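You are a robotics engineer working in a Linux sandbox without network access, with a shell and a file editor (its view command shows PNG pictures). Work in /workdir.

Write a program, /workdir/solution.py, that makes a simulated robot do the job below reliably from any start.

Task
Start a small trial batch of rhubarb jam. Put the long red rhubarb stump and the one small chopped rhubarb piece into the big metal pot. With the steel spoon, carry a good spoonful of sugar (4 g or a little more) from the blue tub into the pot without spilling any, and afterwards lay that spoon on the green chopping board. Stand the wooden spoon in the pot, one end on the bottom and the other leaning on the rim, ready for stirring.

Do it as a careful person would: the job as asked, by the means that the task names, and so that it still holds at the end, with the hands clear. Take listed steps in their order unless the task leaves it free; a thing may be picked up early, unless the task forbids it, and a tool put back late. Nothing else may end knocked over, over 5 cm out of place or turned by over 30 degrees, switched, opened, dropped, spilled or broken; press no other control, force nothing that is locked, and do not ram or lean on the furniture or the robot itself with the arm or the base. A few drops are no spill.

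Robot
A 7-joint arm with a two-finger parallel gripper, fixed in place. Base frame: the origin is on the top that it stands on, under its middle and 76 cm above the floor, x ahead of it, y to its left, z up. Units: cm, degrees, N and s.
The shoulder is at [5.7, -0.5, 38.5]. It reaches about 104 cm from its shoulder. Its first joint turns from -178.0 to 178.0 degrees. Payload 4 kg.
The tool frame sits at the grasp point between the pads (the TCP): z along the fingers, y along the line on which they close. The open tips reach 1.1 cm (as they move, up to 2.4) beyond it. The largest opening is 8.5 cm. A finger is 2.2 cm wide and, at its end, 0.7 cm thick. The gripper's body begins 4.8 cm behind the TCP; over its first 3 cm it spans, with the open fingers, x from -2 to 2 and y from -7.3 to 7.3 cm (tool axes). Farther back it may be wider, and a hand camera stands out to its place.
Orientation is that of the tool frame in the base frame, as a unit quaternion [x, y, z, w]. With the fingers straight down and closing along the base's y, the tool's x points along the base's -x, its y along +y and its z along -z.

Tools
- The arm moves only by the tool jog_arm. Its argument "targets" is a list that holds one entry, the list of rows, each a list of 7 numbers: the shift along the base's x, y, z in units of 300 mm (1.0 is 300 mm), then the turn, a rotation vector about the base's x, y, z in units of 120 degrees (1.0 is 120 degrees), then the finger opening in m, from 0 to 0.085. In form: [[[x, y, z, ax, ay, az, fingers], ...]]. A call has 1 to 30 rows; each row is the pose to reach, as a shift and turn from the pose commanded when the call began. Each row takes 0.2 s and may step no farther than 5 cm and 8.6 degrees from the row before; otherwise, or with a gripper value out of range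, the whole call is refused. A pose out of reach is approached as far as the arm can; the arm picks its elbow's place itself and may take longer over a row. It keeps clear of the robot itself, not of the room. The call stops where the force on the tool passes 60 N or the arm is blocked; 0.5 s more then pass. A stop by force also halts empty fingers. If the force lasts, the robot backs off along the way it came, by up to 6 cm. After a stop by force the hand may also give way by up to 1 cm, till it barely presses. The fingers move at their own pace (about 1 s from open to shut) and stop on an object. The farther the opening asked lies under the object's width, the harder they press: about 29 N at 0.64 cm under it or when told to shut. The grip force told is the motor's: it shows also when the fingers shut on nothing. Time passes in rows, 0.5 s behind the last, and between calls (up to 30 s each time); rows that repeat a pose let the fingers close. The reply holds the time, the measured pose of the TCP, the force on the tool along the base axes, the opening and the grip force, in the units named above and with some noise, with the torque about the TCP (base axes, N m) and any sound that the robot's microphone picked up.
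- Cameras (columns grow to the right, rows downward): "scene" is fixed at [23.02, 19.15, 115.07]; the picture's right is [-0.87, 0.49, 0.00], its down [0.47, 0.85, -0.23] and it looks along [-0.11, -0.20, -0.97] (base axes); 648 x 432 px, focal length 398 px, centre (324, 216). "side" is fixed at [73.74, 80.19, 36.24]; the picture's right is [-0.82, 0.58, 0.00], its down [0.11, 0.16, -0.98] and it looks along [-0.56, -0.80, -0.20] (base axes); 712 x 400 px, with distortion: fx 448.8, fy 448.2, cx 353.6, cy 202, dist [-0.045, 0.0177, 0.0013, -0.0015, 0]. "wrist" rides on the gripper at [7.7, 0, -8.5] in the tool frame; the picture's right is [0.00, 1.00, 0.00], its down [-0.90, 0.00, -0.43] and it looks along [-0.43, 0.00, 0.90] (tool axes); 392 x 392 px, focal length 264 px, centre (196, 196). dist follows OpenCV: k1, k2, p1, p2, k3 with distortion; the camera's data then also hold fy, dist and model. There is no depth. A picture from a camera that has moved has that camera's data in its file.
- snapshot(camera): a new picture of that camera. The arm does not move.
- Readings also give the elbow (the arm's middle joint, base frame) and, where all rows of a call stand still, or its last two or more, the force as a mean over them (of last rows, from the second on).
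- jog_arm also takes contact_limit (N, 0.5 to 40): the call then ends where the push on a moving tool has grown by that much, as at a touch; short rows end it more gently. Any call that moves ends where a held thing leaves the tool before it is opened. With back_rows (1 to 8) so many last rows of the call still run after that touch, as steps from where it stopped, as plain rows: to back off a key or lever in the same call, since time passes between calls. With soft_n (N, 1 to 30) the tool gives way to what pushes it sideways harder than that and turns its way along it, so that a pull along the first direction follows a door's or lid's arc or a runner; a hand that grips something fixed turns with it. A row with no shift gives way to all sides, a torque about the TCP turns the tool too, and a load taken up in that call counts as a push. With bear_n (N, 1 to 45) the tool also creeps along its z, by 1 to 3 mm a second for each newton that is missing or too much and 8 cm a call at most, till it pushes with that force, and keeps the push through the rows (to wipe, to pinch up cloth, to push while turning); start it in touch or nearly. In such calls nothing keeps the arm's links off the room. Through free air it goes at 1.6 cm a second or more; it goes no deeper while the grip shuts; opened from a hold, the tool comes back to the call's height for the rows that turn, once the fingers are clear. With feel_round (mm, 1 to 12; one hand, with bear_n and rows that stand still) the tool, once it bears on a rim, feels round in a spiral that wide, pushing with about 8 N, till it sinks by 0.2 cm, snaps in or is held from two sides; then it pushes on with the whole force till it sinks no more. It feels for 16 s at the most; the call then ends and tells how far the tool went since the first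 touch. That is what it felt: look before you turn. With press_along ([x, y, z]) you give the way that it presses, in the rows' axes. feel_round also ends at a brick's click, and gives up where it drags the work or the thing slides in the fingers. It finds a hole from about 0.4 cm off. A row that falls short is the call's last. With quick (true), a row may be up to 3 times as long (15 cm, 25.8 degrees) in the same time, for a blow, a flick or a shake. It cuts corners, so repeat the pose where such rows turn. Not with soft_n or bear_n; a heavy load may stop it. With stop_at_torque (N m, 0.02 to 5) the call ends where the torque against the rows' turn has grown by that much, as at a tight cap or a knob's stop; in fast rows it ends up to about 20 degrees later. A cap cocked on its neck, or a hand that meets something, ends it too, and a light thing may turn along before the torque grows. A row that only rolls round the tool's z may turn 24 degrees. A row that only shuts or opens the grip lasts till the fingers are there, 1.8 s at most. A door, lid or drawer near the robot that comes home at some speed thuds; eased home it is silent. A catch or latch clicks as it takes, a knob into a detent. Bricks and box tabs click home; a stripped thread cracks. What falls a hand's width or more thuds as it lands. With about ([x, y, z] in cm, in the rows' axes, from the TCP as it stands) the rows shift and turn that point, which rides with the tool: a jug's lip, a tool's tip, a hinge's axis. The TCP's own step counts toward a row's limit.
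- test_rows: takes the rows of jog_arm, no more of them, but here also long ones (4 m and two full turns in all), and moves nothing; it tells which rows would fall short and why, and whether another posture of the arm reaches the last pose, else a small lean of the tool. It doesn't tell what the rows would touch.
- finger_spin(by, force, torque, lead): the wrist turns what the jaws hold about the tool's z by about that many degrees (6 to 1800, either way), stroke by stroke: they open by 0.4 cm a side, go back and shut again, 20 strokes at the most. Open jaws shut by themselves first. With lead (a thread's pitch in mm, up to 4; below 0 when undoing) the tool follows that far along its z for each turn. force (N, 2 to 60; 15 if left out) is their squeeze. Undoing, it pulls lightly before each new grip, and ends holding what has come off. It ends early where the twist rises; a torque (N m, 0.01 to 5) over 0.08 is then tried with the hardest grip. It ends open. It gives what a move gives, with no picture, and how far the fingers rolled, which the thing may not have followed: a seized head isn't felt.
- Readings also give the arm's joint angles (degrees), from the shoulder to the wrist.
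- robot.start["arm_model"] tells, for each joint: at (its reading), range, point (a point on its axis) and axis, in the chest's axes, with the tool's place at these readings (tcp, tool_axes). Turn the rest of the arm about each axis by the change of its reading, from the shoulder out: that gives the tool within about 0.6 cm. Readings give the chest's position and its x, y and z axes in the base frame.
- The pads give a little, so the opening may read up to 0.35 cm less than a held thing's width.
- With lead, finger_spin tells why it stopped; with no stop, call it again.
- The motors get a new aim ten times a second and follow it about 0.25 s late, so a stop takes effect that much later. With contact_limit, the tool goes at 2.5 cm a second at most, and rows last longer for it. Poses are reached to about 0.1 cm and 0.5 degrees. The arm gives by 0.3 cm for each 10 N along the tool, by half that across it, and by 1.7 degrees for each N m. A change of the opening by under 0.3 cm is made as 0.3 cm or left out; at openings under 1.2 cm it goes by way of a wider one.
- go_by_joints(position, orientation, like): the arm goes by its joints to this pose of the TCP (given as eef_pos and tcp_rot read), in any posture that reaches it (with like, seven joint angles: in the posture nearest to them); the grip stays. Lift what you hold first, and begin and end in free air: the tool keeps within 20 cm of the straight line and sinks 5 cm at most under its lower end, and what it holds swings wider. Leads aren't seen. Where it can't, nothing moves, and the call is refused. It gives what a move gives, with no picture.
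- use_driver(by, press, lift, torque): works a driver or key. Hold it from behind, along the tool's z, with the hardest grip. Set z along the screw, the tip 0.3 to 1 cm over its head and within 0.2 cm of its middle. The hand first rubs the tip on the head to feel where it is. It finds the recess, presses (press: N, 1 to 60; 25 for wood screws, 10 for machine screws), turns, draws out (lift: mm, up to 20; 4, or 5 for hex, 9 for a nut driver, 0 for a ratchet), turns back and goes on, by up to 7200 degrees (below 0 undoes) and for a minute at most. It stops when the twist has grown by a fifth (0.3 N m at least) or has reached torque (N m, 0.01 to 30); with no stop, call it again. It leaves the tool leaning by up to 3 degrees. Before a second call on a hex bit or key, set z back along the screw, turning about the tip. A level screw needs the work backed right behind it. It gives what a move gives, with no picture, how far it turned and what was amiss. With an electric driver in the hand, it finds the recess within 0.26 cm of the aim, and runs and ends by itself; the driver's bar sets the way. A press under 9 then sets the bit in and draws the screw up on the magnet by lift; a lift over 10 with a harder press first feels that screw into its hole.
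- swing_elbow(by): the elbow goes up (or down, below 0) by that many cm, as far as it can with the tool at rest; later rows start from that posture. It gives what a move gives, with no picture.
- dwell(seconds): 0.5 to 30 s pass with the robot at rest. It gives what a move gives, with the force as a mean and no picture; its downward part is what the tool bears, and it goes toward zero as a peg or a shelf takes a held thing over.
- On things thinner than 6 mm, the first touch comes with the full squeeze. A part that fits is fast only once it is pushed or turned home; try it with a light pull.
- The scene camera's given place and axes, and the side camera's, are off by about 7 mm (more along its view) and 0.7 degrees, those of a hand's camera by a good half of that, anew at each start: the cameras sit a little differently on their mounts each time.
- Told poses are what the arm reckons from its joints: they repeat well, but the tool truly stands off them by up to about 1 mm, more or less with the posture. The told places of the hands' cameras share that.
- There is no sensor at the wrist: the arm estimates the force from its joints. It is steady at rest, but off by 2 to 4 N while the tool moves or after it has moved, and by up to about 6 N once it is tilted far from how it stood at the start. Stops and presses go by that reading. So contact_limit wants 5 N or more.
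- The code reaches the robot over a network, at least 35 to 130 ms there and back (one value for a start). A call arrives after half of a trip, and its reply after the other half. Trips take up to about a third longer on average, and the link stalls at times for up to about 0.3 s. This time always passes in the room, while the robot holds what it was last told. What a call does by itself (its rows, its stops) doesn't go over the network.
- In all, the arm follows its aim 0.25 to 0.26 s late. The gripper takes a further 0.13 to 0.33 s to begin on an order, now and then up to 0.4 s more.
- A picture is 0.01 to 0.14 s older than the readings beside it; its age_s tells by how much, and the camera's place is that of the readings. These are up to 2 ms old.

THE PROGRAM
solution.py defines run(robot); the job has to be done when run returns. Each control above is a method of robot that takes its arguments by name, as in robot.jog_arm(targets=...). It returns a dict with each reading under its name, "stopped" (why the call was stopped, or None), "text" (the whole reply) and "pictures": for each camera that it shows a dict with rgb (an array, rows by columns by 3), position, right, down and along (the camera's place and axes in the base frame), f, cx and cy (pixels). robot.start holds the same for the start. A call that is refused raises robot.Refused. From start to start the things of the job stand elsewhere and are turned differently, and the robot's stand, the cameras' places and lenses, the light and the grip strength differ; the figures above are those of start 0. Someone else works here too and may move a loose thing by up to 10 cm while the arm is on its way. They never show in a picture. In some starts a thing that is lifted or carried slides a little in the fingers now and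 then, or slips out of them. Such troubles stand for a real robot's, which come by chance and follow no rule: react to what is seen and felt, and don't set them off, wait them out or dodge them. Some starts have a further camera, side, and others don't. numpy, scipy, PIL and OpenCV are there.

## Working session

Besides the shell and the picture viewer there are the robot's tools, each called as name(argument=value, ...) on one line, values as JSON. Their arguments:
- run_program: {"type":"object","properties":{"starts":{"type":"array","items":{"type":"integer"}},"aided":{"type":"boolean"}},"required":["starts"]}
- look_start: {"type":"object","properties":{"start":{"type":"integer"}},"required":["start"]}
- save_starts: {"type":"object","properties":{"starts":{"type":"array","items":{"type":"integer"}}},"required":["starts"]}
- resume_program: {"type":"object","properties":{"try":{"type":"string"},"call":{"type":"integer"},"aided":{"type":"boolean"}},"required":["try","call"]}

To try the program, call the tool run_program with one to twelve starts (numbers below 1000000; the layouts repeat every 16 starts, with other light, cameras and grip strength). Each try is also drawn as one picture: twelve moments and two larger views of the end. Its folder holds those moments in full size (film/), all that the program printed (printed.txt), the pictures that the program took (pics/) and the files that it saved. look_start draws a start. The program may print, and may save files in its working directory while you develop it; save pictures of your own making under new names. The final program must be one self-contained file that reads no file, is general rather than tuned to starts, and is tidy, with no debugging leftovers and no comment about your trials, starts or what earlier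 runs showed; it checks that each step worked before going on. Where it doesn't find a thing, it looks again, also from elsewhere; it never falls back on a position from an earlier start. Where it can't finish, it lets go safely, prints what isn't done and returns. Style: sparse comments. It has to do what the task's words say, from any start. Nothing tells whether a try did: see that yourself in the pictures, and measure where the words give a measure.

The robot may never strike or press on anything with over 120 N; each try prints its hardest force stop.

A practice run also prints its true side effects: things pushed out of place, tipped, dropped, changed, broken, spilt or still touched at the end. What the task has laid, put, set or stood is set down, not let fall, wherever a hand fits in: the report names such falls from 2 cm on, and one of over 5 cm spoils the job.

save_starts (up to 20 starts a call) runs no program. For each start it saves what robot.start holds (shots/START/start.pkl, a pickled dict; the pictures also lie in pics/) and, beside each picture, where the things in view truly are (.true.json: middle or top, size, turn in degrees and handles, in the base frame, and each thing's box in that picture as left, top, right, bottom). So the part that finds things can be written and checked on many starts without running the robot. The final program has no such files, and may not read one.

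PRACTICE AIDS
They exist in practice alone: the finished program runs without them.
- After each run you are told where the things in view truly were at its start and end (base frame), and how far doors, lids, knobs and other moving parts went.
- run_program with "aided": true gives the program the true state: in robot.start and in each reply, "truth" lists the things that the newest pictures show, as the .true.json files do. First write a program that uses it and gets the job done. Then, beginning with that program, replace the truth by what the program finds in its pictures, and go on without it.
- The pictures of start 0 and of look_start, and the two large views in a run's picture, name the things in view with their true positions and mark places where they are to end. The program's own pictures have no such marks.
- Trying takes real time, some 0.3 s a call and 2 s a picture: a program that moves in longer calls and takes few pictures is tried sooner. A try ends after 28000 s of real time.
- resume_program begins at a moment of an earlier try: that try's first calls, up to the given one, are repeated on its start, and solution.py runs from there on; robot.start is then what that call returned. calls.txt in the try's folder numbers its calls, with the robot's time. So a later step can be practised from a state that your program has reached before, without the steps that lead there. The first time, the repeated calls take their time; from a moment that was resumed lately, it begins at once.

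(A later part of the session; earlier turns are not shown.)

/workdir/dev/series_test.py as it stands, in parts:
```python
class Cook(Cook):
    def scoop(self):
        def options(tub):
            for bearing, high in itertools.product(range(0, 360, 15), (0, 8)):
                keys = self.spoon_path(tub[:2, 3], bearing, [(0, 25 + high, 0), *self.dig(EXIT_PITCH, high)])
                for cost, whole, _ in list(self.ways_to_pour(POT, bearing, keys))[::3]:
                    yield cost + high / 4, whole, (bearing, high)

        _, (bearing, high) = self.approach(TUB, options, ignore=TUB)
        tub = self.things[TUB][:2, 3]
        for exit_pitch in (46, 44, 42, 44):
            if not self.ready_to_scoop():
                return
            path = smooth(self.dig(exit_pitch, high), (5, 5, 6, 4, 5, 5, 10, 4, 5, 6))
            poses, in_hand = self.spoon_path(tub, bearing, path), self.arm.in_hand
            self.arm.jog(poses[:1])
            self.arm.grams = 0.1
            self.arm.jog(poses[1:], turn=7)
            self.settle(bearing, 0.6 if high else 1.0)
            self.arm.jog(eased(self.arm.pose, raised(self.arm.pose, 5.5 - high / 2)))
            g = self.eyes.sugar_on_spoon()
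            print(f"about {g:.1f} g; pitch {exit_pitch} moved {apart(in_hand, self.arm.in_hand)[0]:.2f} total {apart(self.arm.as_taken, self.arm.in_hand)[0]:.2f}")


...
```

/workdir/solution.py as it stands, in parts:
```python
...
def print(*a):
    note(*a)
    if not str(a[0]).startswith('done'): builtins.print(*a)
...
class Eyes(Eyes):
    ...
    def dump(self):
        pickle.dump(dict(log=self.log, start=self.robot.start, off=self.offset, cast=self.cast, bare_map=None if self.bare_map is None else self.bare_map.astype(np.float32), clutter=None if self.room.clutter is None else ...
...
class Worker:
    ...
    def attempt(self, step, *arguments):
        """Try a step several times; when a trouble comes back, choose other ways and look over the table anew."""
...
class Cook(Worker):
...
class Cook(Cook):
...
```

```bash
cd /workdir && cat src/a_geom.py && cat src/d_eyes.py
```

```text
"""Start a trial batch of rhubarb jam. Lengths are in cm, angles in degrees, poses are 4 x 4 matrices."""
import contextlib
import itertools
import time

import cv2
import numpy as np
from scipy import ndimage
from scipy.sparse.csgraph import connected_components
from scipy.spatial import cKDTree
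from scipy.spatial.transform import Rotation as Rot

STUMP, PIECE, STEEL, WOOD = "rhubarb stump", "rhubarb piece", "steel spoon", "wooden spoon"
POT, TUB, BOARD = "pot", "sugar tub", "chopping board"
HANDLES, TABLE, FLESH = "pot handles", "table", "cut face"
RHUBARB = (STUMP, PIECE)

POT_R, POT_LIP, POT_H, POT_FLOOR = 11.5, 12.05, 16.0, 0.5
TUB_R, TUB_LIP, TUB_H = 6.1, 6.33, 14.5
BOARD_H = 0.8
BOARD_HALF = np.array([14.9, 10.15])

# Outlines of the things as they lie: place along the length, half width, height of that edge.
SHAPES = {
    STUMP: np.array([[-3.8, 1.1, 1.0], [0, 1.1, 1.0], [3.8, 1.5, 1.0]]),
    PIECE: np.array([[-1.05, 0.95, 0.85], [1.05, 0.95, 0.85]]),
    STEEL: np.array([[-9.3, .3, .3], [-8.6, .64, .2], [-7, .65, .2], [-4.7, .59, .45], [-2, .46, .95],
                     [.5, .33, 1.45], [2.2, .29, 1.75], [3.35, .34, 1.55], [3.7, .77, 1.55], [4.1, 1.25, 1.5],
                     [4.6, 1.6, 1.5], [5.4, 1.88, 1.5], [6.3, 1.97, 1.5], [7.5, 1.74, 1.55], [8.5, 1.32, 1.55],
                     [9.1, .9, 1.55], [9.4, .5, 1.55]]),
    WOOD: np.array([[-14.95, .55, .6], [5.8, .55, .7], [7, 1.1, .9], [8.5, 2.05, 1.1], [10.8, 2.4, 1.2],
                    [13, 1.95, 1.3], [14.4, 1.1, 1.3], [14.95, .4, 1.3]]),
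}
STEEL_TIP = np.array([9.45, 0, 1.15])
WOOD_TIP = np.array([14.8, 0, 0.8])

BASE_AXIS = np.array([6.0, 0.0])
FINGER_REACH = 2.35
OPEN = 8.5
CARRY_Z = 7.0
TRAVEL_Z = 18.0
SURVEY_Z = 56.0

# The fingers' opening on the way to a thing, and the least and most that they may read once they hold it.
GRASPS = {STUMP: (5.5, 1.2, 4.2), PIECE: (5.0, 1.2, 3.2), STEEL: (3.6, 0.35, 1.6), WOOD: (3.8, 0.6, 1.8)}
BY_THE_ENDS = (OPEN, 5.5, 8.2)
# The steel spoon's tip as it is emptied into a vessel: ahead, height, pitch.
POURS = {POT: np.array([(0, 27, 0), (0, 17, 8), (0, 12, 30), (0, 11, 62), (-0.5, 11.5, 95)]),
         TUB: np.array([(2, 22, 0), (2, 18.5, 20), (1, 16, 45), (0, 14, 62), (-0.5, 14, 75)])}
LEAST_SUGAR, MOST_SUGAR = 4.6, 8.0
EXIT_PITCH = 46


class Setback(Exception):
    """A step went wrong and may be tried again."""


class NoWay(Setback):
    """The arm can't get there."""


def shift(x, y=None, z=None):
    T = np.eye(4)
    T[:3, 3] = x if y is None else (x, y, z)
    return T


def spin(axis, deg):
    T = np.eye(4)
    i, j = (axis + 1) % 3, (axis + 2) % 3
    T[i, i] = T[j, j] = np.cos(np.radians(deg))
    T[j, i] = np.sin(np.radians(deg))
    T[i, j] = -T[j, i]
    return T


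def placed(x, y, z, yaw=0.0, pitch=0.0):
    return shift(x, y, z) @ spin(2, yaw) @ spin(1, pitch)


def poses_of(x, y, z, yaw=0.0, pitch=0.0, roll=0.0):
    """Like placed, for arrays."""
    values = np.column_stack(np.broadcast_arrays(x, y, z, yaw, pitch, roll))
    T = np.tile(np.eye(4), (len(values), 1, 1))
    T[:, :3, 3], T[:, :3, :3] = values[:, :3], Rot.from_euler("ZYX", values[:, 3:], degrees=True).as_matrix()
    return T


def hand_at(x, y, z, yaw, lean=0.0):
    """Fingers down with the camera on the side of yaw; lean swings the fingertips to that side."""
    return placed(x, y, z, yaw, -lean) @ spin(0, 180)


def raised(T, dz):
    return shift(0, 0, dz) @ T


def apply(T, pts):
    return pts @ np.swapaxes(T[..., :3, :3], -1, -2) + T[..., None, :3, 3]


def yaw_of(T):
    return np.degrees(np.arctan2(T[1, 0], T[0, 0]))


def heading(deg):
    return np.stack([np.cos(np.radians(deg)), np.sin(np.radians(deg))], -1)


def wrap(deg):
    return (deg + 180) % 360 - 180


def norm(v):
    return np.linalg.norm(v, axis=-1)


def between(A, B, step, turn):
    """Poses after A up to B, for one pair or a batch, in steps no longer than given."""
    A, B = A.reshape(-1, 4, 4), B.reshape(-1, 4, 4)
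    move = B[:, :3, 3] - A[:, :3, 3]
    swing = Rot.from_matrix(B[:, :3, :3] @ A[:, :3, :3].transpose(0, 2, 1)).as_rotvec()
    n = int(np.ceil(max(norm(move).max() / step, np.degrees(norm(swing).max()) / turn, 1e-6)))
    out = np.repeat(A[:, None], n, 1)
    for k in range(n):
        out[:, k, :3, 3] += move * (k + 1) / n
        out[:, k, :3, :3] = Rot.from_rotvec(swing * (k + 1) / n).as_matrix() @ A[:, :3, :3]
    return out


def section(name, s):
    shape = SHAPES[name]
    return np.interp(s, shape[:, 0], shape[:, 1]), np.interp(s, shape[:, 0], shape[:, 2])


def balls_of(name, T):
    """A thing at pose T as balls: x, y, z, radius."""
    half = SHAPES[name][-1, 0]
    s = np.linspace(0.7 - half, half - 0.7, int(half) + 2)
    width, height = section(name, s)
    return np.column_stack([apply(T, np.column_stack([s, 0 * s, height])), width])


def leaning(pot, feet, bearings):
    """Poses of the wooden spoon with its tip on the pot's bottom at feet and its handle on the rim."""
    past = (feet * heading(bearings)).sum(-1)
    run, rise = past + np.sqrt(POT_R ** 2 - norm(feet) ** 2 + past ** 2) - 0.3, POT_H - POT_FLOOR
    pitch = np.degrees(np.arctan2(rise, run) + np.arcsin(WOOD_TIP[2] / np.hypot(rise, run)))
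    return poses_of(*(pot[:2, 3] + feet).T, POT_FLOOR, bearings, pitch) @ shift(-WOOD_TIP)


def ring(radius, z):
    return np.column_stack([radius * heading(np.arange(0, 360, 6)), np.full(60, z)])


def outline(corners, count):
    """Points spread along a counter-clockwise polygon, and the inward direction at each."""
    corners = np.vstack([corners, corners[:1]])
    length = np.cumsum([0, *norm(np.diff(corners, axis=0))])
    marks = (np.arange(count) + 0.5) * length[-1] / count
    points, ahead = (np.column_stack([np.interp(marks + d, length, c) for c in corners.T]) for d in (0, 0.02))
    inward = np.cross([0, 0, 1], ahead - points)
    return points, inward / norm(inward)[:, None]


def both_sides(shape):
    return np.vstack([shape * [1, -1, 1], shape[::-1]])


OUTLINES = {name: outline(both_sides(shape), 40 + 6 * int(shape[-1, 0])) for name, shape in SHAPES.items()}
OUTLINES[STUMP] = outline(np.array([[-3.7, -1.3, 1], [-1.5, -1.1, 1], [0, -1.05, 1], [1.5, -1.25, 1], [3.3, -1.85, 1],
                                    [3.7, 0.95, 1], [0, 1.1, 1], [-2, 0.9, 1], [-3.9, 0.55, 1]]), 50)
OUTLINES[POT] = outline(ring(POT_LIP, POT_H), 90)
OUTLINES[TUB] = outline(ring(TUB_LIP, TUB_H), 70)
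BAR = outline(both_sides(box((15.15, 16.45), (4,), (14.6,))), 30)
OUTLINES[HANDLES] = [np.vstack([part, part * [-1, -1, 1]]) for part in BAR]
OUTLINES[BOARD] = outline(both_sides(box((-1, 1), (1,), (1,)) * [*BOARD_HALF, BOARD_H]), 100)

# Colours as the logarithms of red and of blue over green, and how far they may stray.
COLOURS = {STUMP: (0.75, 0, 0.5, 0.3), PIECE: (0.7, -0.03, 0.5, 0.3), STEEL: (0.02, 0, 0.4, 0.4),
           WOOD: (0.22, -0.38, 0.3, 0.3), POT: (0, -0.03, 0.35, 0.35), TUB: (-0.3, 0.25, 0.3, 0.3),
           BOARD: (-0.26, -1.15, 0.4, 0.55), HANDLES: (0, 0, 0.3, 0.3), TABLE: (0.62, -0.5, 0.4, 0.45),
           FLESH: (0.25, -0.16, 0.2, 0.18)}


def tints(rgb):
    return cv2.transform(np.log(rgb + 8), np.array([[1, -1, 0], [0, -1, 1], [0, 0.6, 0]]))


def likeness(name, tint):
    red, blue, red_spread, blue_spread = COLOURS[name]
    like = np.exp(-((tint[..., 0] - red) / red_spread) ** 2 - ((tint[..., 1] - blue) / blue_spread) ** 2)
    return np.maximum(like, 0.75 * likeness(FLESH, tint)) if name in RHUBARB else like


def mean_of_seen(values):
    """The mean along the first axis without the gaps, and where there is one."""
    count = np.isfinite(values).sum(0)
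    return np.nansum(values, 0) / count.clip(1), count > 0


def sugar_in_bowl(view, spoon):
    """Grams on the steel spoon, from how much of the fringe around the pile's middle shows grains."""
    x, y = np.mgrid[4.5:9.8:0.05, -2.4:2.4:0.05]
    image = sample(view.rgb, view.project(apply(spoon, np.dstack([x, y, 0 * x + 1.55]))))
    (xx, xy), (_, yy) = map(np.gradient, np.gradient(np.log(blur(image, 1.5).min(2) + 10)))
    grainy = blur(np.sqrt((xx * yy - xy ** 2).clip(0)) * (xx < 0), 2)
    middle = np.hypot((x - 7.5) / 1.3, y) < 1
    fringe = ~middle & (abs(y) < section(STEEL, x)[0] - 0.2) & (x > 5.25 + 0.35 * y ** 2) & (x < 9.1)
    return 12.4 * np.tanh(grainy[fringe] / (0.5 * grainy[middle].mean() + 0.002)).mean() ** 2.25


class Matcher:
    """Scores poses by how much of a thing's outline shows as an edge with the thing's colour inside."""

    def __init__(self, name, sights, about, tolerance):
        self.name, self.sights = name, []
        self.points, self.inward = OUTLINES[name]
        points = apply(about, self.points).reshape(-1, 3)
        for view, image in sights:
            pixel = norm(points.mean(0) - view.eye) / view.focal[0]
            step = max(tolerance, 1.3 * pixel)
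            if np.isfinite(sample(image, view.project(points), np.nan)).any():
                soft = blur(np.nan_to_num(image), 0.4 * step / pixel)
                soft[ndimage.maximum_filter(np.isnan(image[..., 0]), int(step / pixel) + 2)] = np.nan
                self.sights.append((view, soft, step))

    def __call__(self, poses):
        level, inward = apply(poses, self.points), self.inward @ poses[:, :3, :3].transpose(0, 2, 1)
        values = np.full((max(1, len(self.sights)), *level.shape[:2]), np.nan)
        for value, (view, image, step) in zip(values, self.sights):
            points, toward = level.copy(), view.eye - level
            if self.name == PIECE:  # a block's outline runs along its far top edges and its near bottom edges
                points[..., 2] += 0.55 * np.tanh(4 * (inward * toward).sum(-1) / toward[..., 2])
            inner, outer = (sample(image, view.project(points + k * inward), np.nan) for k in (step, -step))
            core = sample(image, view.project(points + 0.7 * inward), np.nan) if self.name in RHUBARB else inner
            unrest = np.nan_to_num(norm(outer - np.roll(outer, 1, 1)))
            edge = np.tanh(norm(inner - outer) / 0.4) - 0.5 * np.tanh(unrest / 0.4)
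            value[:] = edge * likeness(self.name, core)
        value, seen = mean_of_seen(values)
        return value.sum(1) / np.sqrt(seen.sum(1).clip(1) * len(self.points))


class Eyes:
    def __init__(self, robot, arm, room):
        self.robot, self.arm, self.room = robot, arm, room
        self.things = room.things
        self.mount = np.linalg.inv(arm.pose) @ View(robot.start["pictures"]["wrist"]).frame
        self.offset, self.cast = np.zeros((2, 3), np.float32)
        self.bare_map = self.hunch = None
        self.roll = 0

    def shoot(self):
        time.sleep(0.4)  # the arm comes to rest
        view = View(self.robot.snapshot(camera="wrist")["pictures"]["wrist"], self.mount)
        view.adjust(self.offset, self.arm.gap)
        return view

    def calibrate(self, views):
        """Correct the camera's place and its colour cast by the look of the fingers."""
        offset = mount_offset(views, self.arm.gap)
        self.offset += offset
        for view in views:
            view.adjust(offset, self.arm.gap)
        self.cast[:2] = np.median(np.vstack([tints(v.rgb)[v.usable == 0] for v in views]), 0)[:2]

    def sight(self, view, name, low=True):
        """The view with its tints, blank where the robot or, for a low thing, anything else is in the way."""
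        hidden = (view.usable == 0) | view.covered_by(box((-9.8, 11.7), (-13.3, 21.9), (6.7, 10.1)))
        for radius, top, xy in ((11, 7, (0, 0)), (5.5, 40, BASE_AXIS)):
            hidden |= view.covered_by(np.vstack([ring(radius, 0), ring(radius, top)]) + (*xy, 0))
        others = {self.arm.held: view.hand @ self.arm.in_hand} if self.arm.held else {}
        if low:
            others.update({k: T for k, T in self.things.items() if name not in RHUBARB or k not in (STEEL, WOOD)})
        for other, T in others.items():
            if other in SHAPES and other != name:
                balls = balls_of(other, T)
                for pair in zip(balls, balls[1:]):
                    hidden |= view.covered_by(np.vstack([b[:3] + ring(b[3] + 0.6, z) for b in pair for z in (-.6, .6)]))
            elif other == TUB:
                hidden |= view.covered_by(apply(T, np.vstack([ring(5, 0), ring(TUB_LIP, TUB_H)])))
            elif other == POT:
                floor, mouth = (view.covered_by(apply(T, ring(POT_R, z))) for z in (0, POT_H))
                body = apply(T, np.vstack([ring(POT_LIP, 0), ring(POT_LIP, POT_H)]))
                hidden |= view.covered_by(body) & ~(floor & (mouth | (view.eye[2] < POT_H + 5)))
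        if low and self.room.clutter:
            cells = self.room.clutter.data
            depth = (cells - view.eye) @ view.frame[:3, 2]
            specks = np.zeros_like(view.usable)
            for (u, v), d in zip(view.project(cells[depth > 5]), depth[depth > 5]):
                cv2.circle(specks, (int(u), int(v)), int(view.focal[0] / d) + 1, 1, -1)
            hidden |= specks > 0
        image = tints(view.rgb) - self.cast
        image[hidden] = np.nan
        return view, image

    def support(self, name, xy):
        z = np.zeros(xy.shape[:-1])
        if name in SHAPES and BOARD in self.things:
            board = self.things[BOARD]
            z[(abs((xy - board[:2, 3]) @ board[:2, :2]) < BOARD_HALF).all(-1)] = BOARD_H
        if name in SHAPES and POT in self.things:
            z[norm(xy - self.things[POT][:2, 3]) < POT_R] = POT_FLOOR
        return z

    def candidates(self, name, sights, centre, reach, count=10):
        """Places and turns where the thing's colour shows in about its shape, on a map made of the views."""
        points, inward = OUTLINES[name]
        size = norm(points[:, :2]).max()
        cell = 0.4 if size > 5 else 0.3
        half, n = int(size / cell) + 1, int((reach + size) / cell)
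        xy = centre + cell * np.moveaxis(np.mgrid[-n:n + 1, -n:n + 1], 0, -1)
        grid = np.dstack([xy, self.support(name, xy) + points[:, 2].mean()])
        like, seen = mean_of_seen([sample(blur(likeness(name, image), 0.8), view.project(grid), np.nan)
                                   for view, image in sights])
        slopes = np.nan_to_num(np.gradient(np.where(seen, like, np.nan))).astype(np.float32)
        best, turn = np.zeros((2, *like.shape))
        for yaw in [0] if name in (POT, TUB) else np.arange(0, 360, min(15, 55 / size)):
            R = spin(2, yaw)[:2, :2]
            kernels = np.zeros((2 * half + 1, 2 * half + 1, 2), np.float32)
            np.add.at(kernels, tuple(np.round(R @ points[:, :2].T / cell).astype(int) + half), inward[:, :2] @ R.T)
            response = sum(cv2.filter2D(slopes[k], -1, kernels[..., k], borderType=cv2.BORDER_CONSTANT) for k in (0, 1))
            turn[response > best], best = yaw, np.maximum(best, response)
        if name in SHAPES and self.bare_map is not None:
            best[(self.bareness(xy) < -5) & (self.support(name, xy) == 0)] = 0
        peaks = (best == ndimage.maximum_filter(best, 7)) & (best > 0.3 * best.max()) & (norm(xy - centre) < reach)
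        return np.column_stack([xy[peaks], turn[peaks]])[np.argsort(-best[peaks])[:count]]

    def fit(self, name, sights, start, side, near, tolerance, span):
        """The best pose around a start, its score and its side (-1: upside down). What the pictures
        leave open stays as in near."""
        size, mirror = norm(OUTLINES[name][0][:, :2]).max(), np.diag([1, side, 1, 1])
        matcher = Matcher(name, sights, placed(*start[:2], 0, start[2]), tolerance)

        def score(c):
            value = matcher(poses_of(c[:, 0], c[:, 1], self.support(name, c[:, :2]), c[:, 2]) @ mirror)
            if near is None:
                return value
            off = norm(c[:, :2] - near[:2, 3]) + abs(wrap(c[:, 2] - yaw_of(near))) * size / 60
            return value + 0.04 * np.exp(-off / 2)

        turn = 0 if name in (POT, TUB) else min(25, 60 * span / size)
        return *climb(score, start, [span, span, turn], 3, (7, 5, 5)), side

    def fits_lying(self, name, views, near, reach):
        sights = [self.sight(view, name, name in SHAPES) for view in views]
        starts = [*self.candidates(name, sights, BASE_AXIS if near is None else near[:2, 3], reach)]
        if near is not None:
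            starts.append(np.array([*near[:2, 3], yaw_of(near)]))
        ways = ((0, 1), (0, -1), (180, -1)) if name == STUMP and name in self.room.lost else ((0, 1),)
        rough = [self.fit(name, sights, start + (0, 0, turn), side, near, 0.35, 0.8)
                 for start in starts for turn, side in ways]
        for start, _, side in sorted(rough, key=lambda fit: -fit[1])[:3]:
            (x, y, yaw), value, _ = self.fit(name, sights, start, side, near, 0.25 if name == STUMP else 0.17, 0.3)
            yield placed(x, y, self.support(name, np.array([[x, y]]))[0], yaw), value

    def fits_at_pot(self, name, views):
        """The steel spoon lying in the pot; the wooden one standing in it or lying across its rim."""
        pot = self.things[POT]
        grid = box(np.arange(-10, 10.1, 0.8), np.arange(-10, 10.1, 0.8), np.arange(0, 360, 3))
        grid = grid[(norm(grid[:, :2]) < 10) & ((grid[:, :2] * heading(grid[:, 2])).sum(1) > 0)]
        matcher = Matcher(name, [self.sight(view, name, name == STEEL) for view in views], raised(pot, 8), 0.35)
        for stands, turn in itertools.product((False, True) if name == WOOD else (False,), (0, 180)):
            def poses(c):
                flat = poses_of(*(pot[:2, 3] + c[:, :2]).T, POT_H if name == WOOD else POT_FLOOR, c[:, 2])
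                return (leaning(pot, c[:, :2], c[:, 2]) if stands else flat) @ spin(2, turn)

            def score(c):
                return np.concatenate([matcher(poses(part)) for part in np.array_split(c, 10)])

            best, value = climb(score, grid[score(grid).argmax()], (0.6, 0.6, 3), 2)
            yield poses(best[None])[0], value

    def find(self, name, views, near=None, reach=85):
        """Note where a thing is. A single view has to show a small thing well, unless it is where expected."""
        def merit(fit):
            expected = near is not None and norm(fit[0][:3, 3] - near[:3, 3]) < 1.2
            return fit[1] - (0.35 if expected or name not in SHAPES or len(views) > 2 else 0.5)

        fits = [(near, 0), *self.fits_lying(name, views, near, reach)]
        if name in (STEEL, WOOD) and POT in self.things and (name in self.room.lost or self.room.in_pot(name)):
            fits += self.fits_at_pot(name, views)
        self.hunch, best = max(fits, key=lambda fit: fit[1]), max(fits, key=merit)
        if merit(best) < 0:
            return False
        T = best[0]
        if name == POT and (near is None or norm(T[:3, 3] - near[:3, 3]) > 1.2):
            yaws = np.arange(-90, 90, 2)
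            turns = poses_of(*T[:3, 3], yaws + (0 if near is None else yaw_of(near)))
            values = Matcher(HANDLES, [self.sight(v, POT, False) for v in views], turns, 0.4)(turns)
            T = turns[(values - (near is not None) * abs(yaws) / 400).argmax()]
        elif name == POT:
            T[:3, :3] = near[:3, :3]
        self.room.put(name, T)
        return True

    def map_table(self, groups):
        """Note what stands up from the table, and where its top is not bare."""
        middles, unknown = [group[1] for group in groups], []
        self.room.clutter = None
        for before, view, after in groups:
            points = stereo(view, [before, after], 13, 300)
            known = view.covered_by(apply(self.things[POT], ring(POT_R, POT_H)))
            known = np.float32(known | np.isnan(self.sight(view, TABLE)[1][..., 0]))
            unknown.append(points[sample(cv2.dilate(known, np.ones((11, 11))), view.project(points)) == 0])
        points = np.vstack(unknown)
        keep = (points[:, 2] > 5.5) & (self.room.to_stand(points) > 3) & (self.room.to_column(points) > 4)
        keep &= (norm(points[:, :2] - self.things[POT][:2, 3]) > 20) | (points[:, 2] > 26)
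        self.room.clutter = cKDTree(solid_parts(points[keep], middles))
        grid = np.dstack([*np.meshgrid(*[np.arange(-90, 90, 0.6)] * 2), np.zeros((300, 300))])
        like, _ = mean_of_seen([sample(likeness(TABLE, image), view.project(grid), np.nan)
                                for view, image in (self.sight(v, TABLE) for v in middles)])
        bare = (like > 0.35) | (cKDTree(balls_of(STEEL, self.things[STEEL])[:, :3]).query(grid)[0] < 4)
        self.bare_map = 0.6 * (ndimage.distance_transform_edt(bare) - ndimage.distance_transform_edt(~bare))

    def bareness(self, xy):
        """How far places lie within the bare part of the table; negative outside of it."""
        return sample(np.float32(self.bare_map), (xy + 90) / 0.6, -99)

    def bare_places(self, name, around):
        """Poses near a place where the thing would lie on the bare table with room about it."""
        grid = box(np.arange(-60, 61, 4), np.arange(-60, 61, 4), np.arange(0, 360, 30))
        x, y, yaw = grid[np.argsort(norm(grid[:, :2]))].T
        places = poses_of(x + around[0, 3], y + around[1, 3], 0, yaw)
        points = apply(places, balls_of(name, np.eye(4))[:, :3])
        free = (self.bareness(points[..., :2]) > 4.5) & (self.room.to_all(points, name) > 4)
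        return places[(free & (self.support(name, points[..., :2]) == 0)).all(1)][:300]

    def check_hold(self):
        """Look how the steel spoon has slid, pivoted and rolled since it was taken; gives the view and its pose."""
        view, taken = self.shoot(), self.arm.as_taken
        s = (np.linalg.inv(taken) @ [0, 0, FINGER_REACH - 0.9, 1])[0]
        pinch = placed(s, 0, section(STEEL, s)[1], 0, -11)
        points, inward = outline(both_sides(SHAPES[STEEL][4:]), 130)

        def moved(c):
            back, side, sunk, pitch, roll = c.T
            pivot = pinch @ poses_of(0, 0, 0, 0, pitch, roll) @ np.linalg.inv(pinch)
            return taken @ pivot @ poses_of(-back, side, -0.4 * back - sunk)

        def scorer(step):
            image = np.where(view.usable[..., None], blur(tints(view.rgb), 11 * step), np.float32("nan"))

            def score(c):
                inner, outer = (sample(image, view.project(apply(view.hand @ moved(c), points + k * inward)), np.nan)
                                for k in (step, -step))
                unlikely = 0.5 * c[:, 2] ** 2 + 1.2e-3 * (c[:, 3] - 4 * c[:, 0]) ** 2 + 1e-3 * abs(c[:, 4])
                return mean_of_seen(np.tanh(norm(inner - outer) / 0.35).T)[0] - unlikely
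            return score

        rolls = (-14, 0, 14) if self.arm.gap > 0.5 else (-85, 85)
        grid = box(np.arange(-1.4, 3.5, 0.2), (-0.15, 0.15), (-0.3, 0, 0.3), np.arange(-10, 21, 1.5), rolls)
        rough = scorer(0.13)
        best, _ = climb(rough, grid[rough(grid).argmax()], (0.25, 0.2, 0.3, 2, 8), 2, 5)
        best, _ = climb(scorer(0.07), best, (0.15, 0.08, 0.15, 1.5, 3), 2, 5)
        slid = (abs(best[[0, 2, 3]]) > (0.3, 0.3, 2)).any()
        if not self.arm.grams or self.arm.gap < 0.5:
            self.roll = best[4].clip(-35, 35)  # a spoon on its edge is laid down half righted, and then falls flat
        self.arm.in_hand = moved(np.array([[*best[:4] * [slid, 0, slid, slid], self.roll]]))[0]
        return view, view.hand @ moved(best[None])[0]

    def sugar_level(self, views):
        if not self.find(TUB, views, self.things[TUB], 13):
            self.room.lose(TUB)
            raise Setback("the sugar tub is not where it was")
        points = stereo(views[1], views[::2], 12, 50)
        heights = points[norm(points[:, :2] - self.things[TUB][:2, 3]) < 4, 2]
        if len(heights) < 100 or not 5 < np.median(heights) < TUB_H:
            raise Setback("the sugar's level can't be made out")
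        return np.median(heights) - 0.45

    def sugar_on_spoon(self):
        return sugar_in_bowl(*self.check_hold())
```

View /workdir/runs/049_start188/film.png

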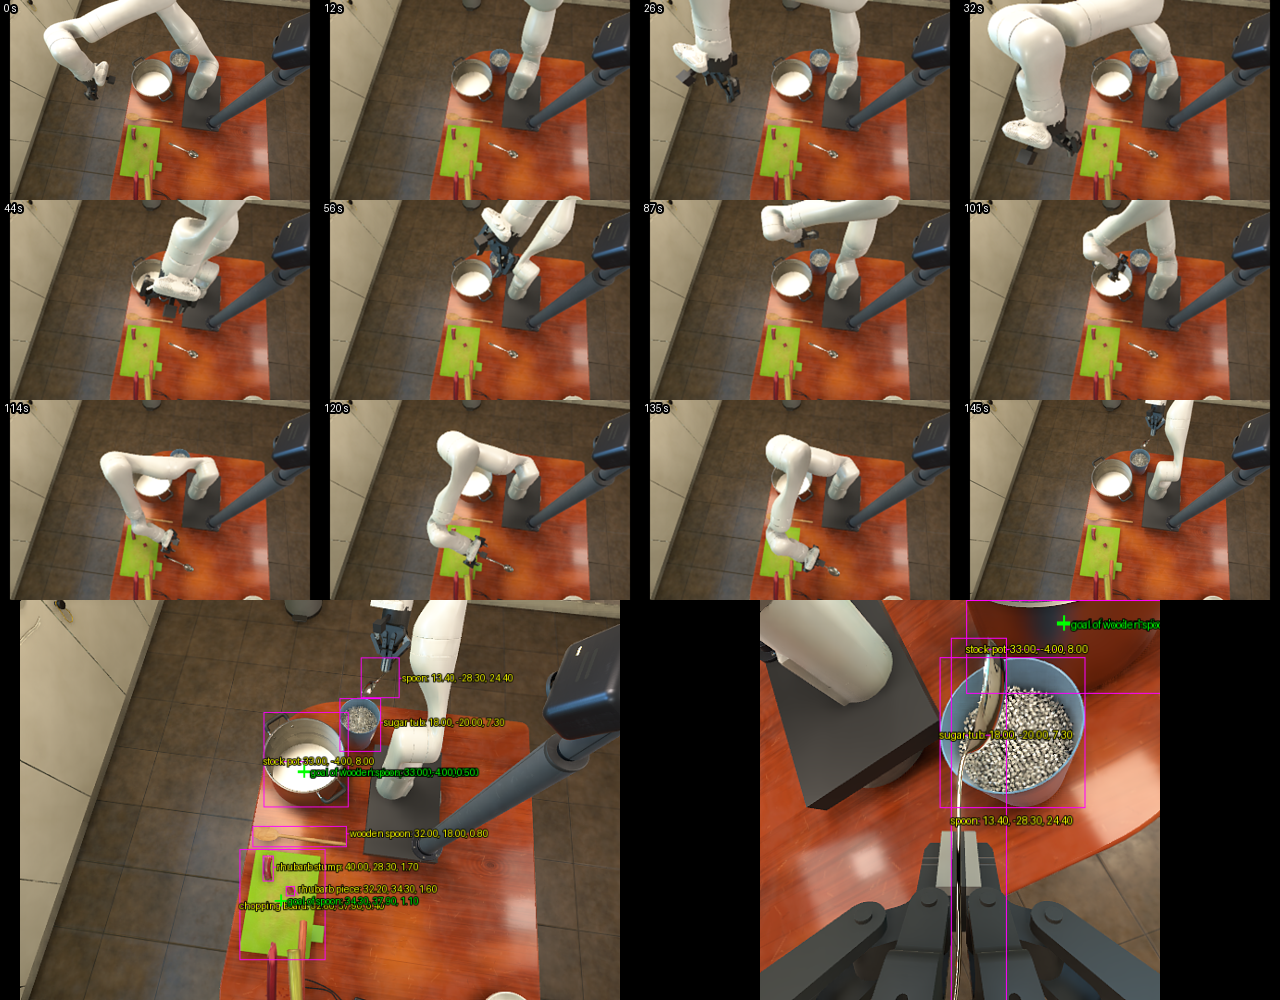

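```bash
cd /workdir && ls runs/049_start188/pics | tail -8; tail -25 runs/049_start188/calls.txt | cut -c1-220
```

```text
083_wrist.json
083_wrist.png
089_wrist.json
089_wrist.png
097_wrist.json
097_wrist.png
098_wrist.json
098_wrist.png
55 93.9 s snapshot
56 100.7 s go_by_joints
57 107.1 s go_by_joints
58 110.7 s go_by_joints
59 111.2 s snapshot
60 113.6 s jog_arm
61 114.1 s snapshot
62 116.8 s jog_arm
63 118.6 s jog_arm
64 120.2 s go_by_joints
65 120.7 s snapshot
66 122.9 s jog_arm
67 123.5 s snapshot
68 125.0 s jog_arm
69 127.8 s jog_arm
70 129.9 s jog_arm
71 131.7 s jog_arm
72 132.2 s snapshot
73 135.5 s jog_arm
74 137.3 s go_by_joints
75 139.4 s go_by_joints
76 141.8 s go_by_joints
77 144.0 s go_by_joints
78 144.5 s snapshot
79 145.1 s snapshot
```

```bash
cd /workdir && cat dev/build_shadow.sh dev/build.sh && grep -n "hold gap" -B12 -A6 dev/shadow*.py | head -60
cat > dev/sugar_lay_test.py <<'EOF'


def run(robot):
    c = Cook(robot)
    print(c.attempt(c.survey), c.attempt(c.add_sugar), c.attempt(c.lay_spoon)); c.eyes.dump()
EOF
sh dev/build_shadow.sh && cat dev/sugar_lay_test.py >> solution.py
```

```text
cd /workdir; cat src/[a-d]_*.py dev/shadow.py src/e_cook.py > solution.py
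cd /workdir; cat src/[a-e]_*.py > solution.py
46-        for v in views: v.entry['use'].append(('survey',))
47-        note('  offset', self.offset, 'cast', self.cast)
48-    def find(self, name, views, near=None, reach=85):
49-        ok = super().find(name, views, near, reach)
50-        for v in views: v.entry['use'].append(('find', name, near, reach))
51-        note(views[-1 if len(views) == 4 else 0].tag + 'v' * (len(views) == 4), f'{name:15} {self.hunch[1]:.2f}', err(name, self.things.get(name), true_pose(name, sum([v.truth for v in views[::-1]], []))) if ok else 'NOT FOUND ' + err(name, self.hunch[0], true_pose(name, sum([v.truth for v in views[::-1]], []))), '' if near is None or not ok else np.array(apart(near, self.things[name])))
52-        return ok
53-    def check_hold(self):
54-        before = self.arm.in_hand
55-        v, T = super().check_hold()
56-        v.entry['use'].append(('hold',)); v.entry['fit'] = T
57-        E = np.linalg.inv(before) @ self.arm.in_hand
58:        note(v.tag, f'hold gap {self.arm.gap} change', E[:3, 3], round(np.degrees(np.arcsin(-E[2, 0])), 1), 'roll', round(np.degrees(np.arcsin(E[2, 1]))), 'true centre', [((np.linalg.inv(v.hand @ self.arm.in_hand) @ [*t['centre'], 1])[:3], t['tilt']) for t in v.truth if t['name'] == 'spoon'])
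59-        return v, T
60-    def sugar_level(self, views):
61-        for v in views: v.entry['use'].append(('level',))
62-        z = super().sugar_level(views); note('  level', z)
63-        return z
64-    def sugar_on_spoon(self):
```

run_program(starts=[188], aided=true)

```text
start 188: the program ran to its end; ended at 200 s after 95 calls; force stops 0; side effects: none; picture: runs/050_start188/film.png
truly, at the start (base frame, cm): rhubarb stump middle [40.0, 28.3, 1.7], turned -76.0 degrees; stock pot middle [33.0, -4.0, 8.0], turned -45.0 degrees; rhubarb piece middle [32.2, 34.3, 1.6], turned -55.0 degrees; spoon middle [9.1, 33.7, 0.9], turned 163.0 degrees; sugar tub middle [18.0, -20.0, 7.3], turned -90.0 degrees; chopping board middle [32.6, 37.9, 0.4], turned -89.0 degrees; wooden spoon middle [32.0, 18.0, 0.8], turned 0.0 degrees; pot top [33.0, -4.0, 0.5], turned -45.0 degrees
truly, at the end (base frame, cm): rhubarb stump middle [40.0, 28.3, 1.7], turned -76.0 degrees; stock pot middle [33.0, -4.0, 8.0], turned -45.0 degrees; rhubarb piece middle [32.2, 34.3, 1.6], turned -55.0 degrees; spoon middle [34.1, 37.0, 1.7], turned 95.0 degrees; sugar tub middle [18.0, -20.0, 7.3], turned -90.0 degrees; chopping board middle [32.6, 37.9, 0.4], turned -89.0 degrees; wooden spoon middle [32.0, 18.0, 0.8], turned 0.0 degrees; pot top [33.0, -4.0, 0.5], turned -45.0 degrees; rhubarb stalk middle [29.8, 63.7, 20.2], turned -89.0 degrees; rhubarb stalk middle [23.9, 63.9, 14.2], turned -85.0 degrees; rhubarb stalk middle [20.4, 65.2, 19.9], turned -140.0 degrees; rhubarb stalk middle [27.3, 68.6, 14.1], turned -122.0 degrees
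truly, parts that move: shutter button slides from 0 (shut) to 2 (open) mm: -0 at the start, -0 to -0 on the way, -0 at the end
about 6.0 g of sugar on the spoon
True True True
```

resume_program(try="049_start188", call=61, aided=true)

```text
start 188: the program ran to its end; ended at 382 s after 138 calls; force stops 0; side effects: none; picture: runs/051_start188/film.png
truly, at the start (base frame, cm): rhubarb stump middle [40.0, 28.3, 1.7], turned -76.0 degrees; stock pot middle [33.0, -4.0, 8.0], turned -45.0 degrees; rhubarb piece middle [32.2, 34.3, 1.6], turned -55.0 degrees; spoon middle [9.1, 33.7, 0.9], turned 163.0 degrees; sugar tub middle [18.0, -20.0, 7.3], turned -90.0 degrees; chopping board middle [32.6, 37.9, 0.4], turned -89.0 degrees; wooden spoon middle [32.0, 18.0, 0.8], turned 0.0 degrees; pot top [33.0, -4.0, 0.5], turned -45.0 degrees
truly, at the end (base frame, cm): rhubarb stump middle [40.0, 28.3, 1.7], turned -76.0 degrees; stock pot middle [33.0, -4.0, 8.0], turned -45.0 degrees; rhubarb piece middle [32.2, 34.3, 1.6], turned -55.0 degrees; spoon middle [37.2, 37.3, 2.4], turned 105.0 degrees; sugar tub middle [18.0, -20.0, 7.3], turned -90.0 degrees; chopping board middle [32.6, 37.9, 0.4], turned -89.0 degrees; wooden spoon middle [32.0, 18.0, 0.8], turned 0.0 degrees; pot top [33.0, -4.0, 0.5], turned -45.0 degrees; rhubarb stalk middle [29.8, 63.7, 20.2], turned -89.0 degrees; rhubarb stalk middle [23.9, 63.9, 14.2], turned -85.0 degrees; rhubarb stalk middle [20.4, 65.2, 19.9], turned -140.0 degrees
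truly, parts that move: shutter button slides from 0 (shut) to 2 (open) mm: -0 at the start, -0 to -0 on the way, -0 at the end
setback: the steel spoon slipped out of the fingers
setback: no clear way to scoop
about 5.4 g of sugar on the spoon
True True True
```

View /workdir/runs/051_start188/film.png

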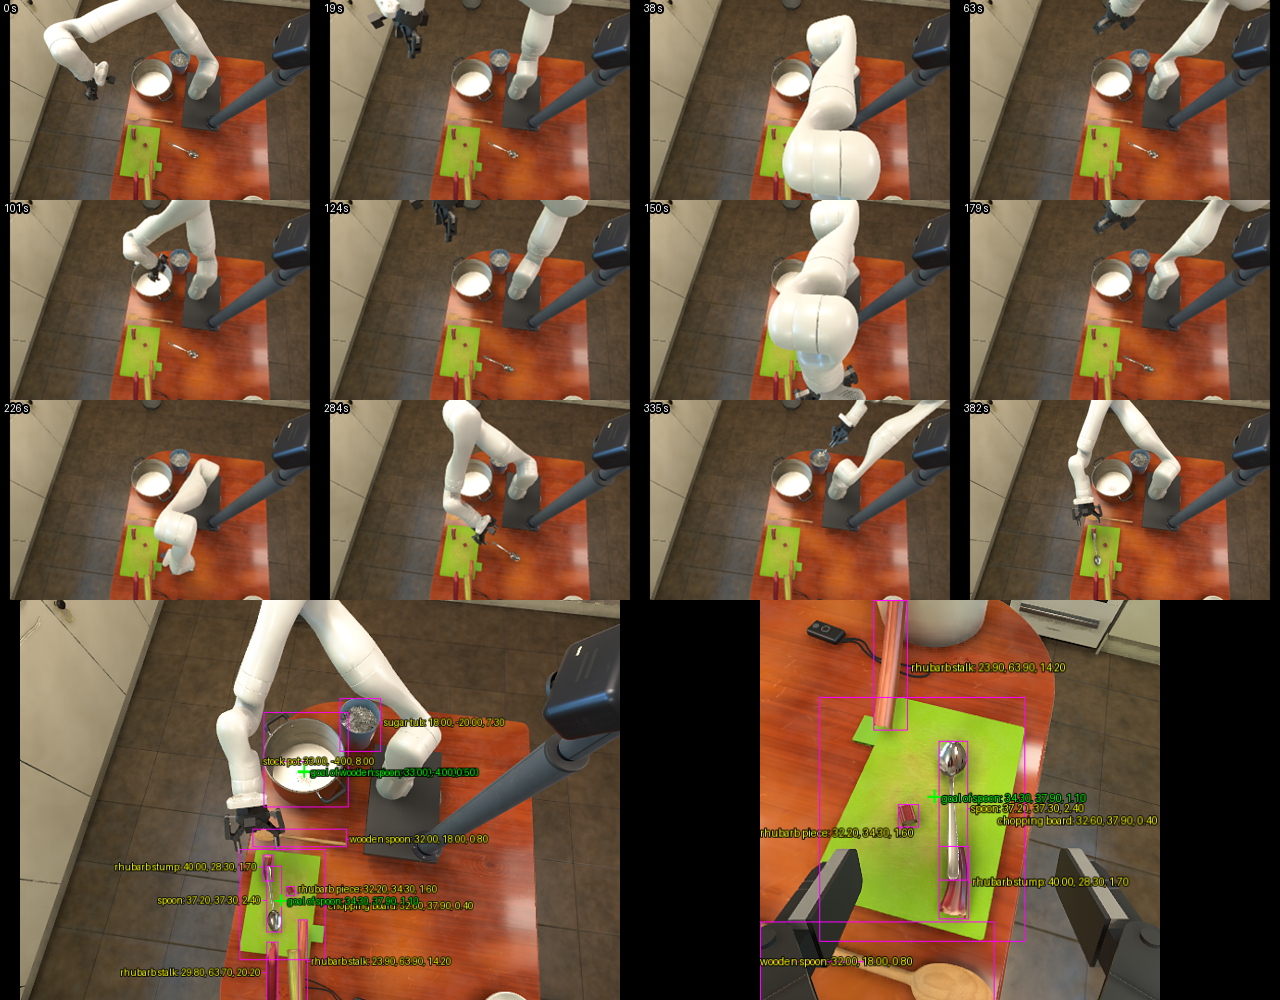

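```bash
cd /workdir && cat runs/051_start188/shadow.txt; ls runs/051_start188/pics | tail -30
```

```text
  offset [-0.15  0.09  0.37] cast [ 0.09 -0.15  0.  ]
    0/5   pot             0.63 dx  0.07 dy  0.26 dz  0.00 yaw   -1.0 
    0/5   sugar tub       0.48 dx  0.44 dy  0.09 
    0/5   chopping board  0.67 dx -0.38 dy -0.15 dz  0.00 yaw    0.3 
    0/5   wooden spoon    0.67 dx  0.09 dy  0.30 dz  0.00 yaw    0.4 
    0/5   steel spoon     0.74 dx  0.15 dy -0.34 dz  0.50 yaw    1.8 
   21/54  sugar tub       0.83 dx -0.03 dy -0.06 [0.48 0.  ]
  level 9.835232283970353
   24/62  steel spoon     0.73 dx -0.31 dy -0.11 dz  0.50 yaw    1.3 [0.51 0.54]
   25/64  steel spoon     0.69 dx -0.38 dy  0.01 dz  0.50 yaw    1.7 [0.14 0.48]
   26/81  steel spoon     0.60 dx -0.07 dy  0.05 dz  0.50 yaw    2.3 [ 1.4  24.93]
   27/83  steel spoon     0.69 dx -0.04 dy -0.03 dz  0.50 yaw    1.9 [0.09 0.36]
   28/85  steel spoon     0.70 dx -0.10 dy -0.03 dz  0.50 yaw    2.2 [0.06 0.23]
setback: the steel spoon slipped out of the fingers
   29/93  steel spoon     0.77 dx -0.01 dy  0.06 dz  0.00 yaw    0.0 [5.98 1.22]
   30/95  steel spoon     0.79 dx  0.01 dy -0.04 dz  0.00 yaw    0.0 [0.1 0. ]
   31/97  steel spoon     0.85 dx -0.11 dy -0.10 dz  0.00 yaw    0.2 [0.13 0.15]
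   32/102 hold gap 0.94 change [-0.   -0.02  0.  ] -0.0 roll -1 true centre [(array([0.08, 0.04, 0.85]), 0)]
   33/108 sugar tub       0.56 dx  0.05 dy  0.04 [0.13 0.  ]
   34/109 hold gap 0.94 change [-0.    0.04  0.  ] -0.0 roll 2 true centre [(array([-0.04,  0.13,  0.82]), 4)]
setback: no clear way to scoop
   35/110 hold gap 0.94 change [-0. -0.  0.] 0.0 roll 0 true centre [(array([-0.04,  0.14,  0.82]), 4)]
   36/114 sugar tub       0.54 dx  0.06 dy  0.04 [0.01 0.  ]
   37/115 hold gap 0.94 change [-0.   -0.04  0.  ] -0.0 roll -2 true centre [(array([-0.01,  0.16,  0.84]), 2)]
   38/121 hold gap 0.9 change [-0.57  0.   -0.32] 4.5 roll 0 true centre [(array([0.19, 0.17, 0.87]), 7)]
   38/121 load 5.4
about 5.4 g of sugar on the spoon
   39/123 pot             0.51 dx -0.27 dy -0.00 dz  0.00 yaw   -1.0 [0.44 0.  ]
   40/128 hold gap 0.86 change [-0.7   0.11 -0.31] 5.2 roll 4 true centre [(array([0.24, 0.09, 0.79]), 7)]
   40/128 load 0.8
   41/132 chopping board  0.51 dx -0.12 dy -0.05 dz  0.00 yaw    0.6 [0.28 0.26]
   42/138 steel spoon     0.59 dx -0.16 dy  0.04 dz  0.80 yaw    2.1 [1.06 0.7 ]
True True True
174_wrist.json
174_wrist.png
183_wrist.json
183_wrist.png
186_wrist.json
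186_wrist.png
188_wrist.json
188_wrist.png
193_wrist.json
193_wrist.png
200_wrist.json
200_wrist.png
201_wrist.json
201_wrist.png
202_wrist.json
202_wrist.png
207_wrist.json
207_wrist.png
208_wrist.json
208_wrist.png
215_wrist.json
215_wrist.png
217_wrist.json
217_wrist.png
223_wrist.json
223_wrist.png
227_wrist.json
227_wrist.png
234_wrist.json
234_wrist.png
```

```bash
cd /workdir && sed -e 's/for exit_pitch in (46, 44, 42, 44):/for exit_pitch, down in ((46, 0), (46, 0.4), (46, 0.3), (46, 0.3)):\n            self.sugar_level -= down/' dev/series_test.py > dev/series2_test.py && sed -n 10,18p dev/series2_test.py && sh dev/build_shadow.sh && cat dev/series2_test.py >> solution.py
```

```text
        _, (bearing, high) = self.approach(TUB, options, ignore=TUB)
        tub = self.things[TUB][:2, 3]
        for exit_pitch, down in ((46, 0), (46, 0.4), (46, 0.3), (46, 0.3)):
            self.sugar_level -= down
            if not self.ready_to_scoop():
                return
            path = smooth(self.dig(exit_pitch, high), (5, 5, 6, 4, 5, 5, 10, 4, 5, 6))
            poses, in_hand = self.spoon_path(tub, bearing, path), self.arm.in_hand
```

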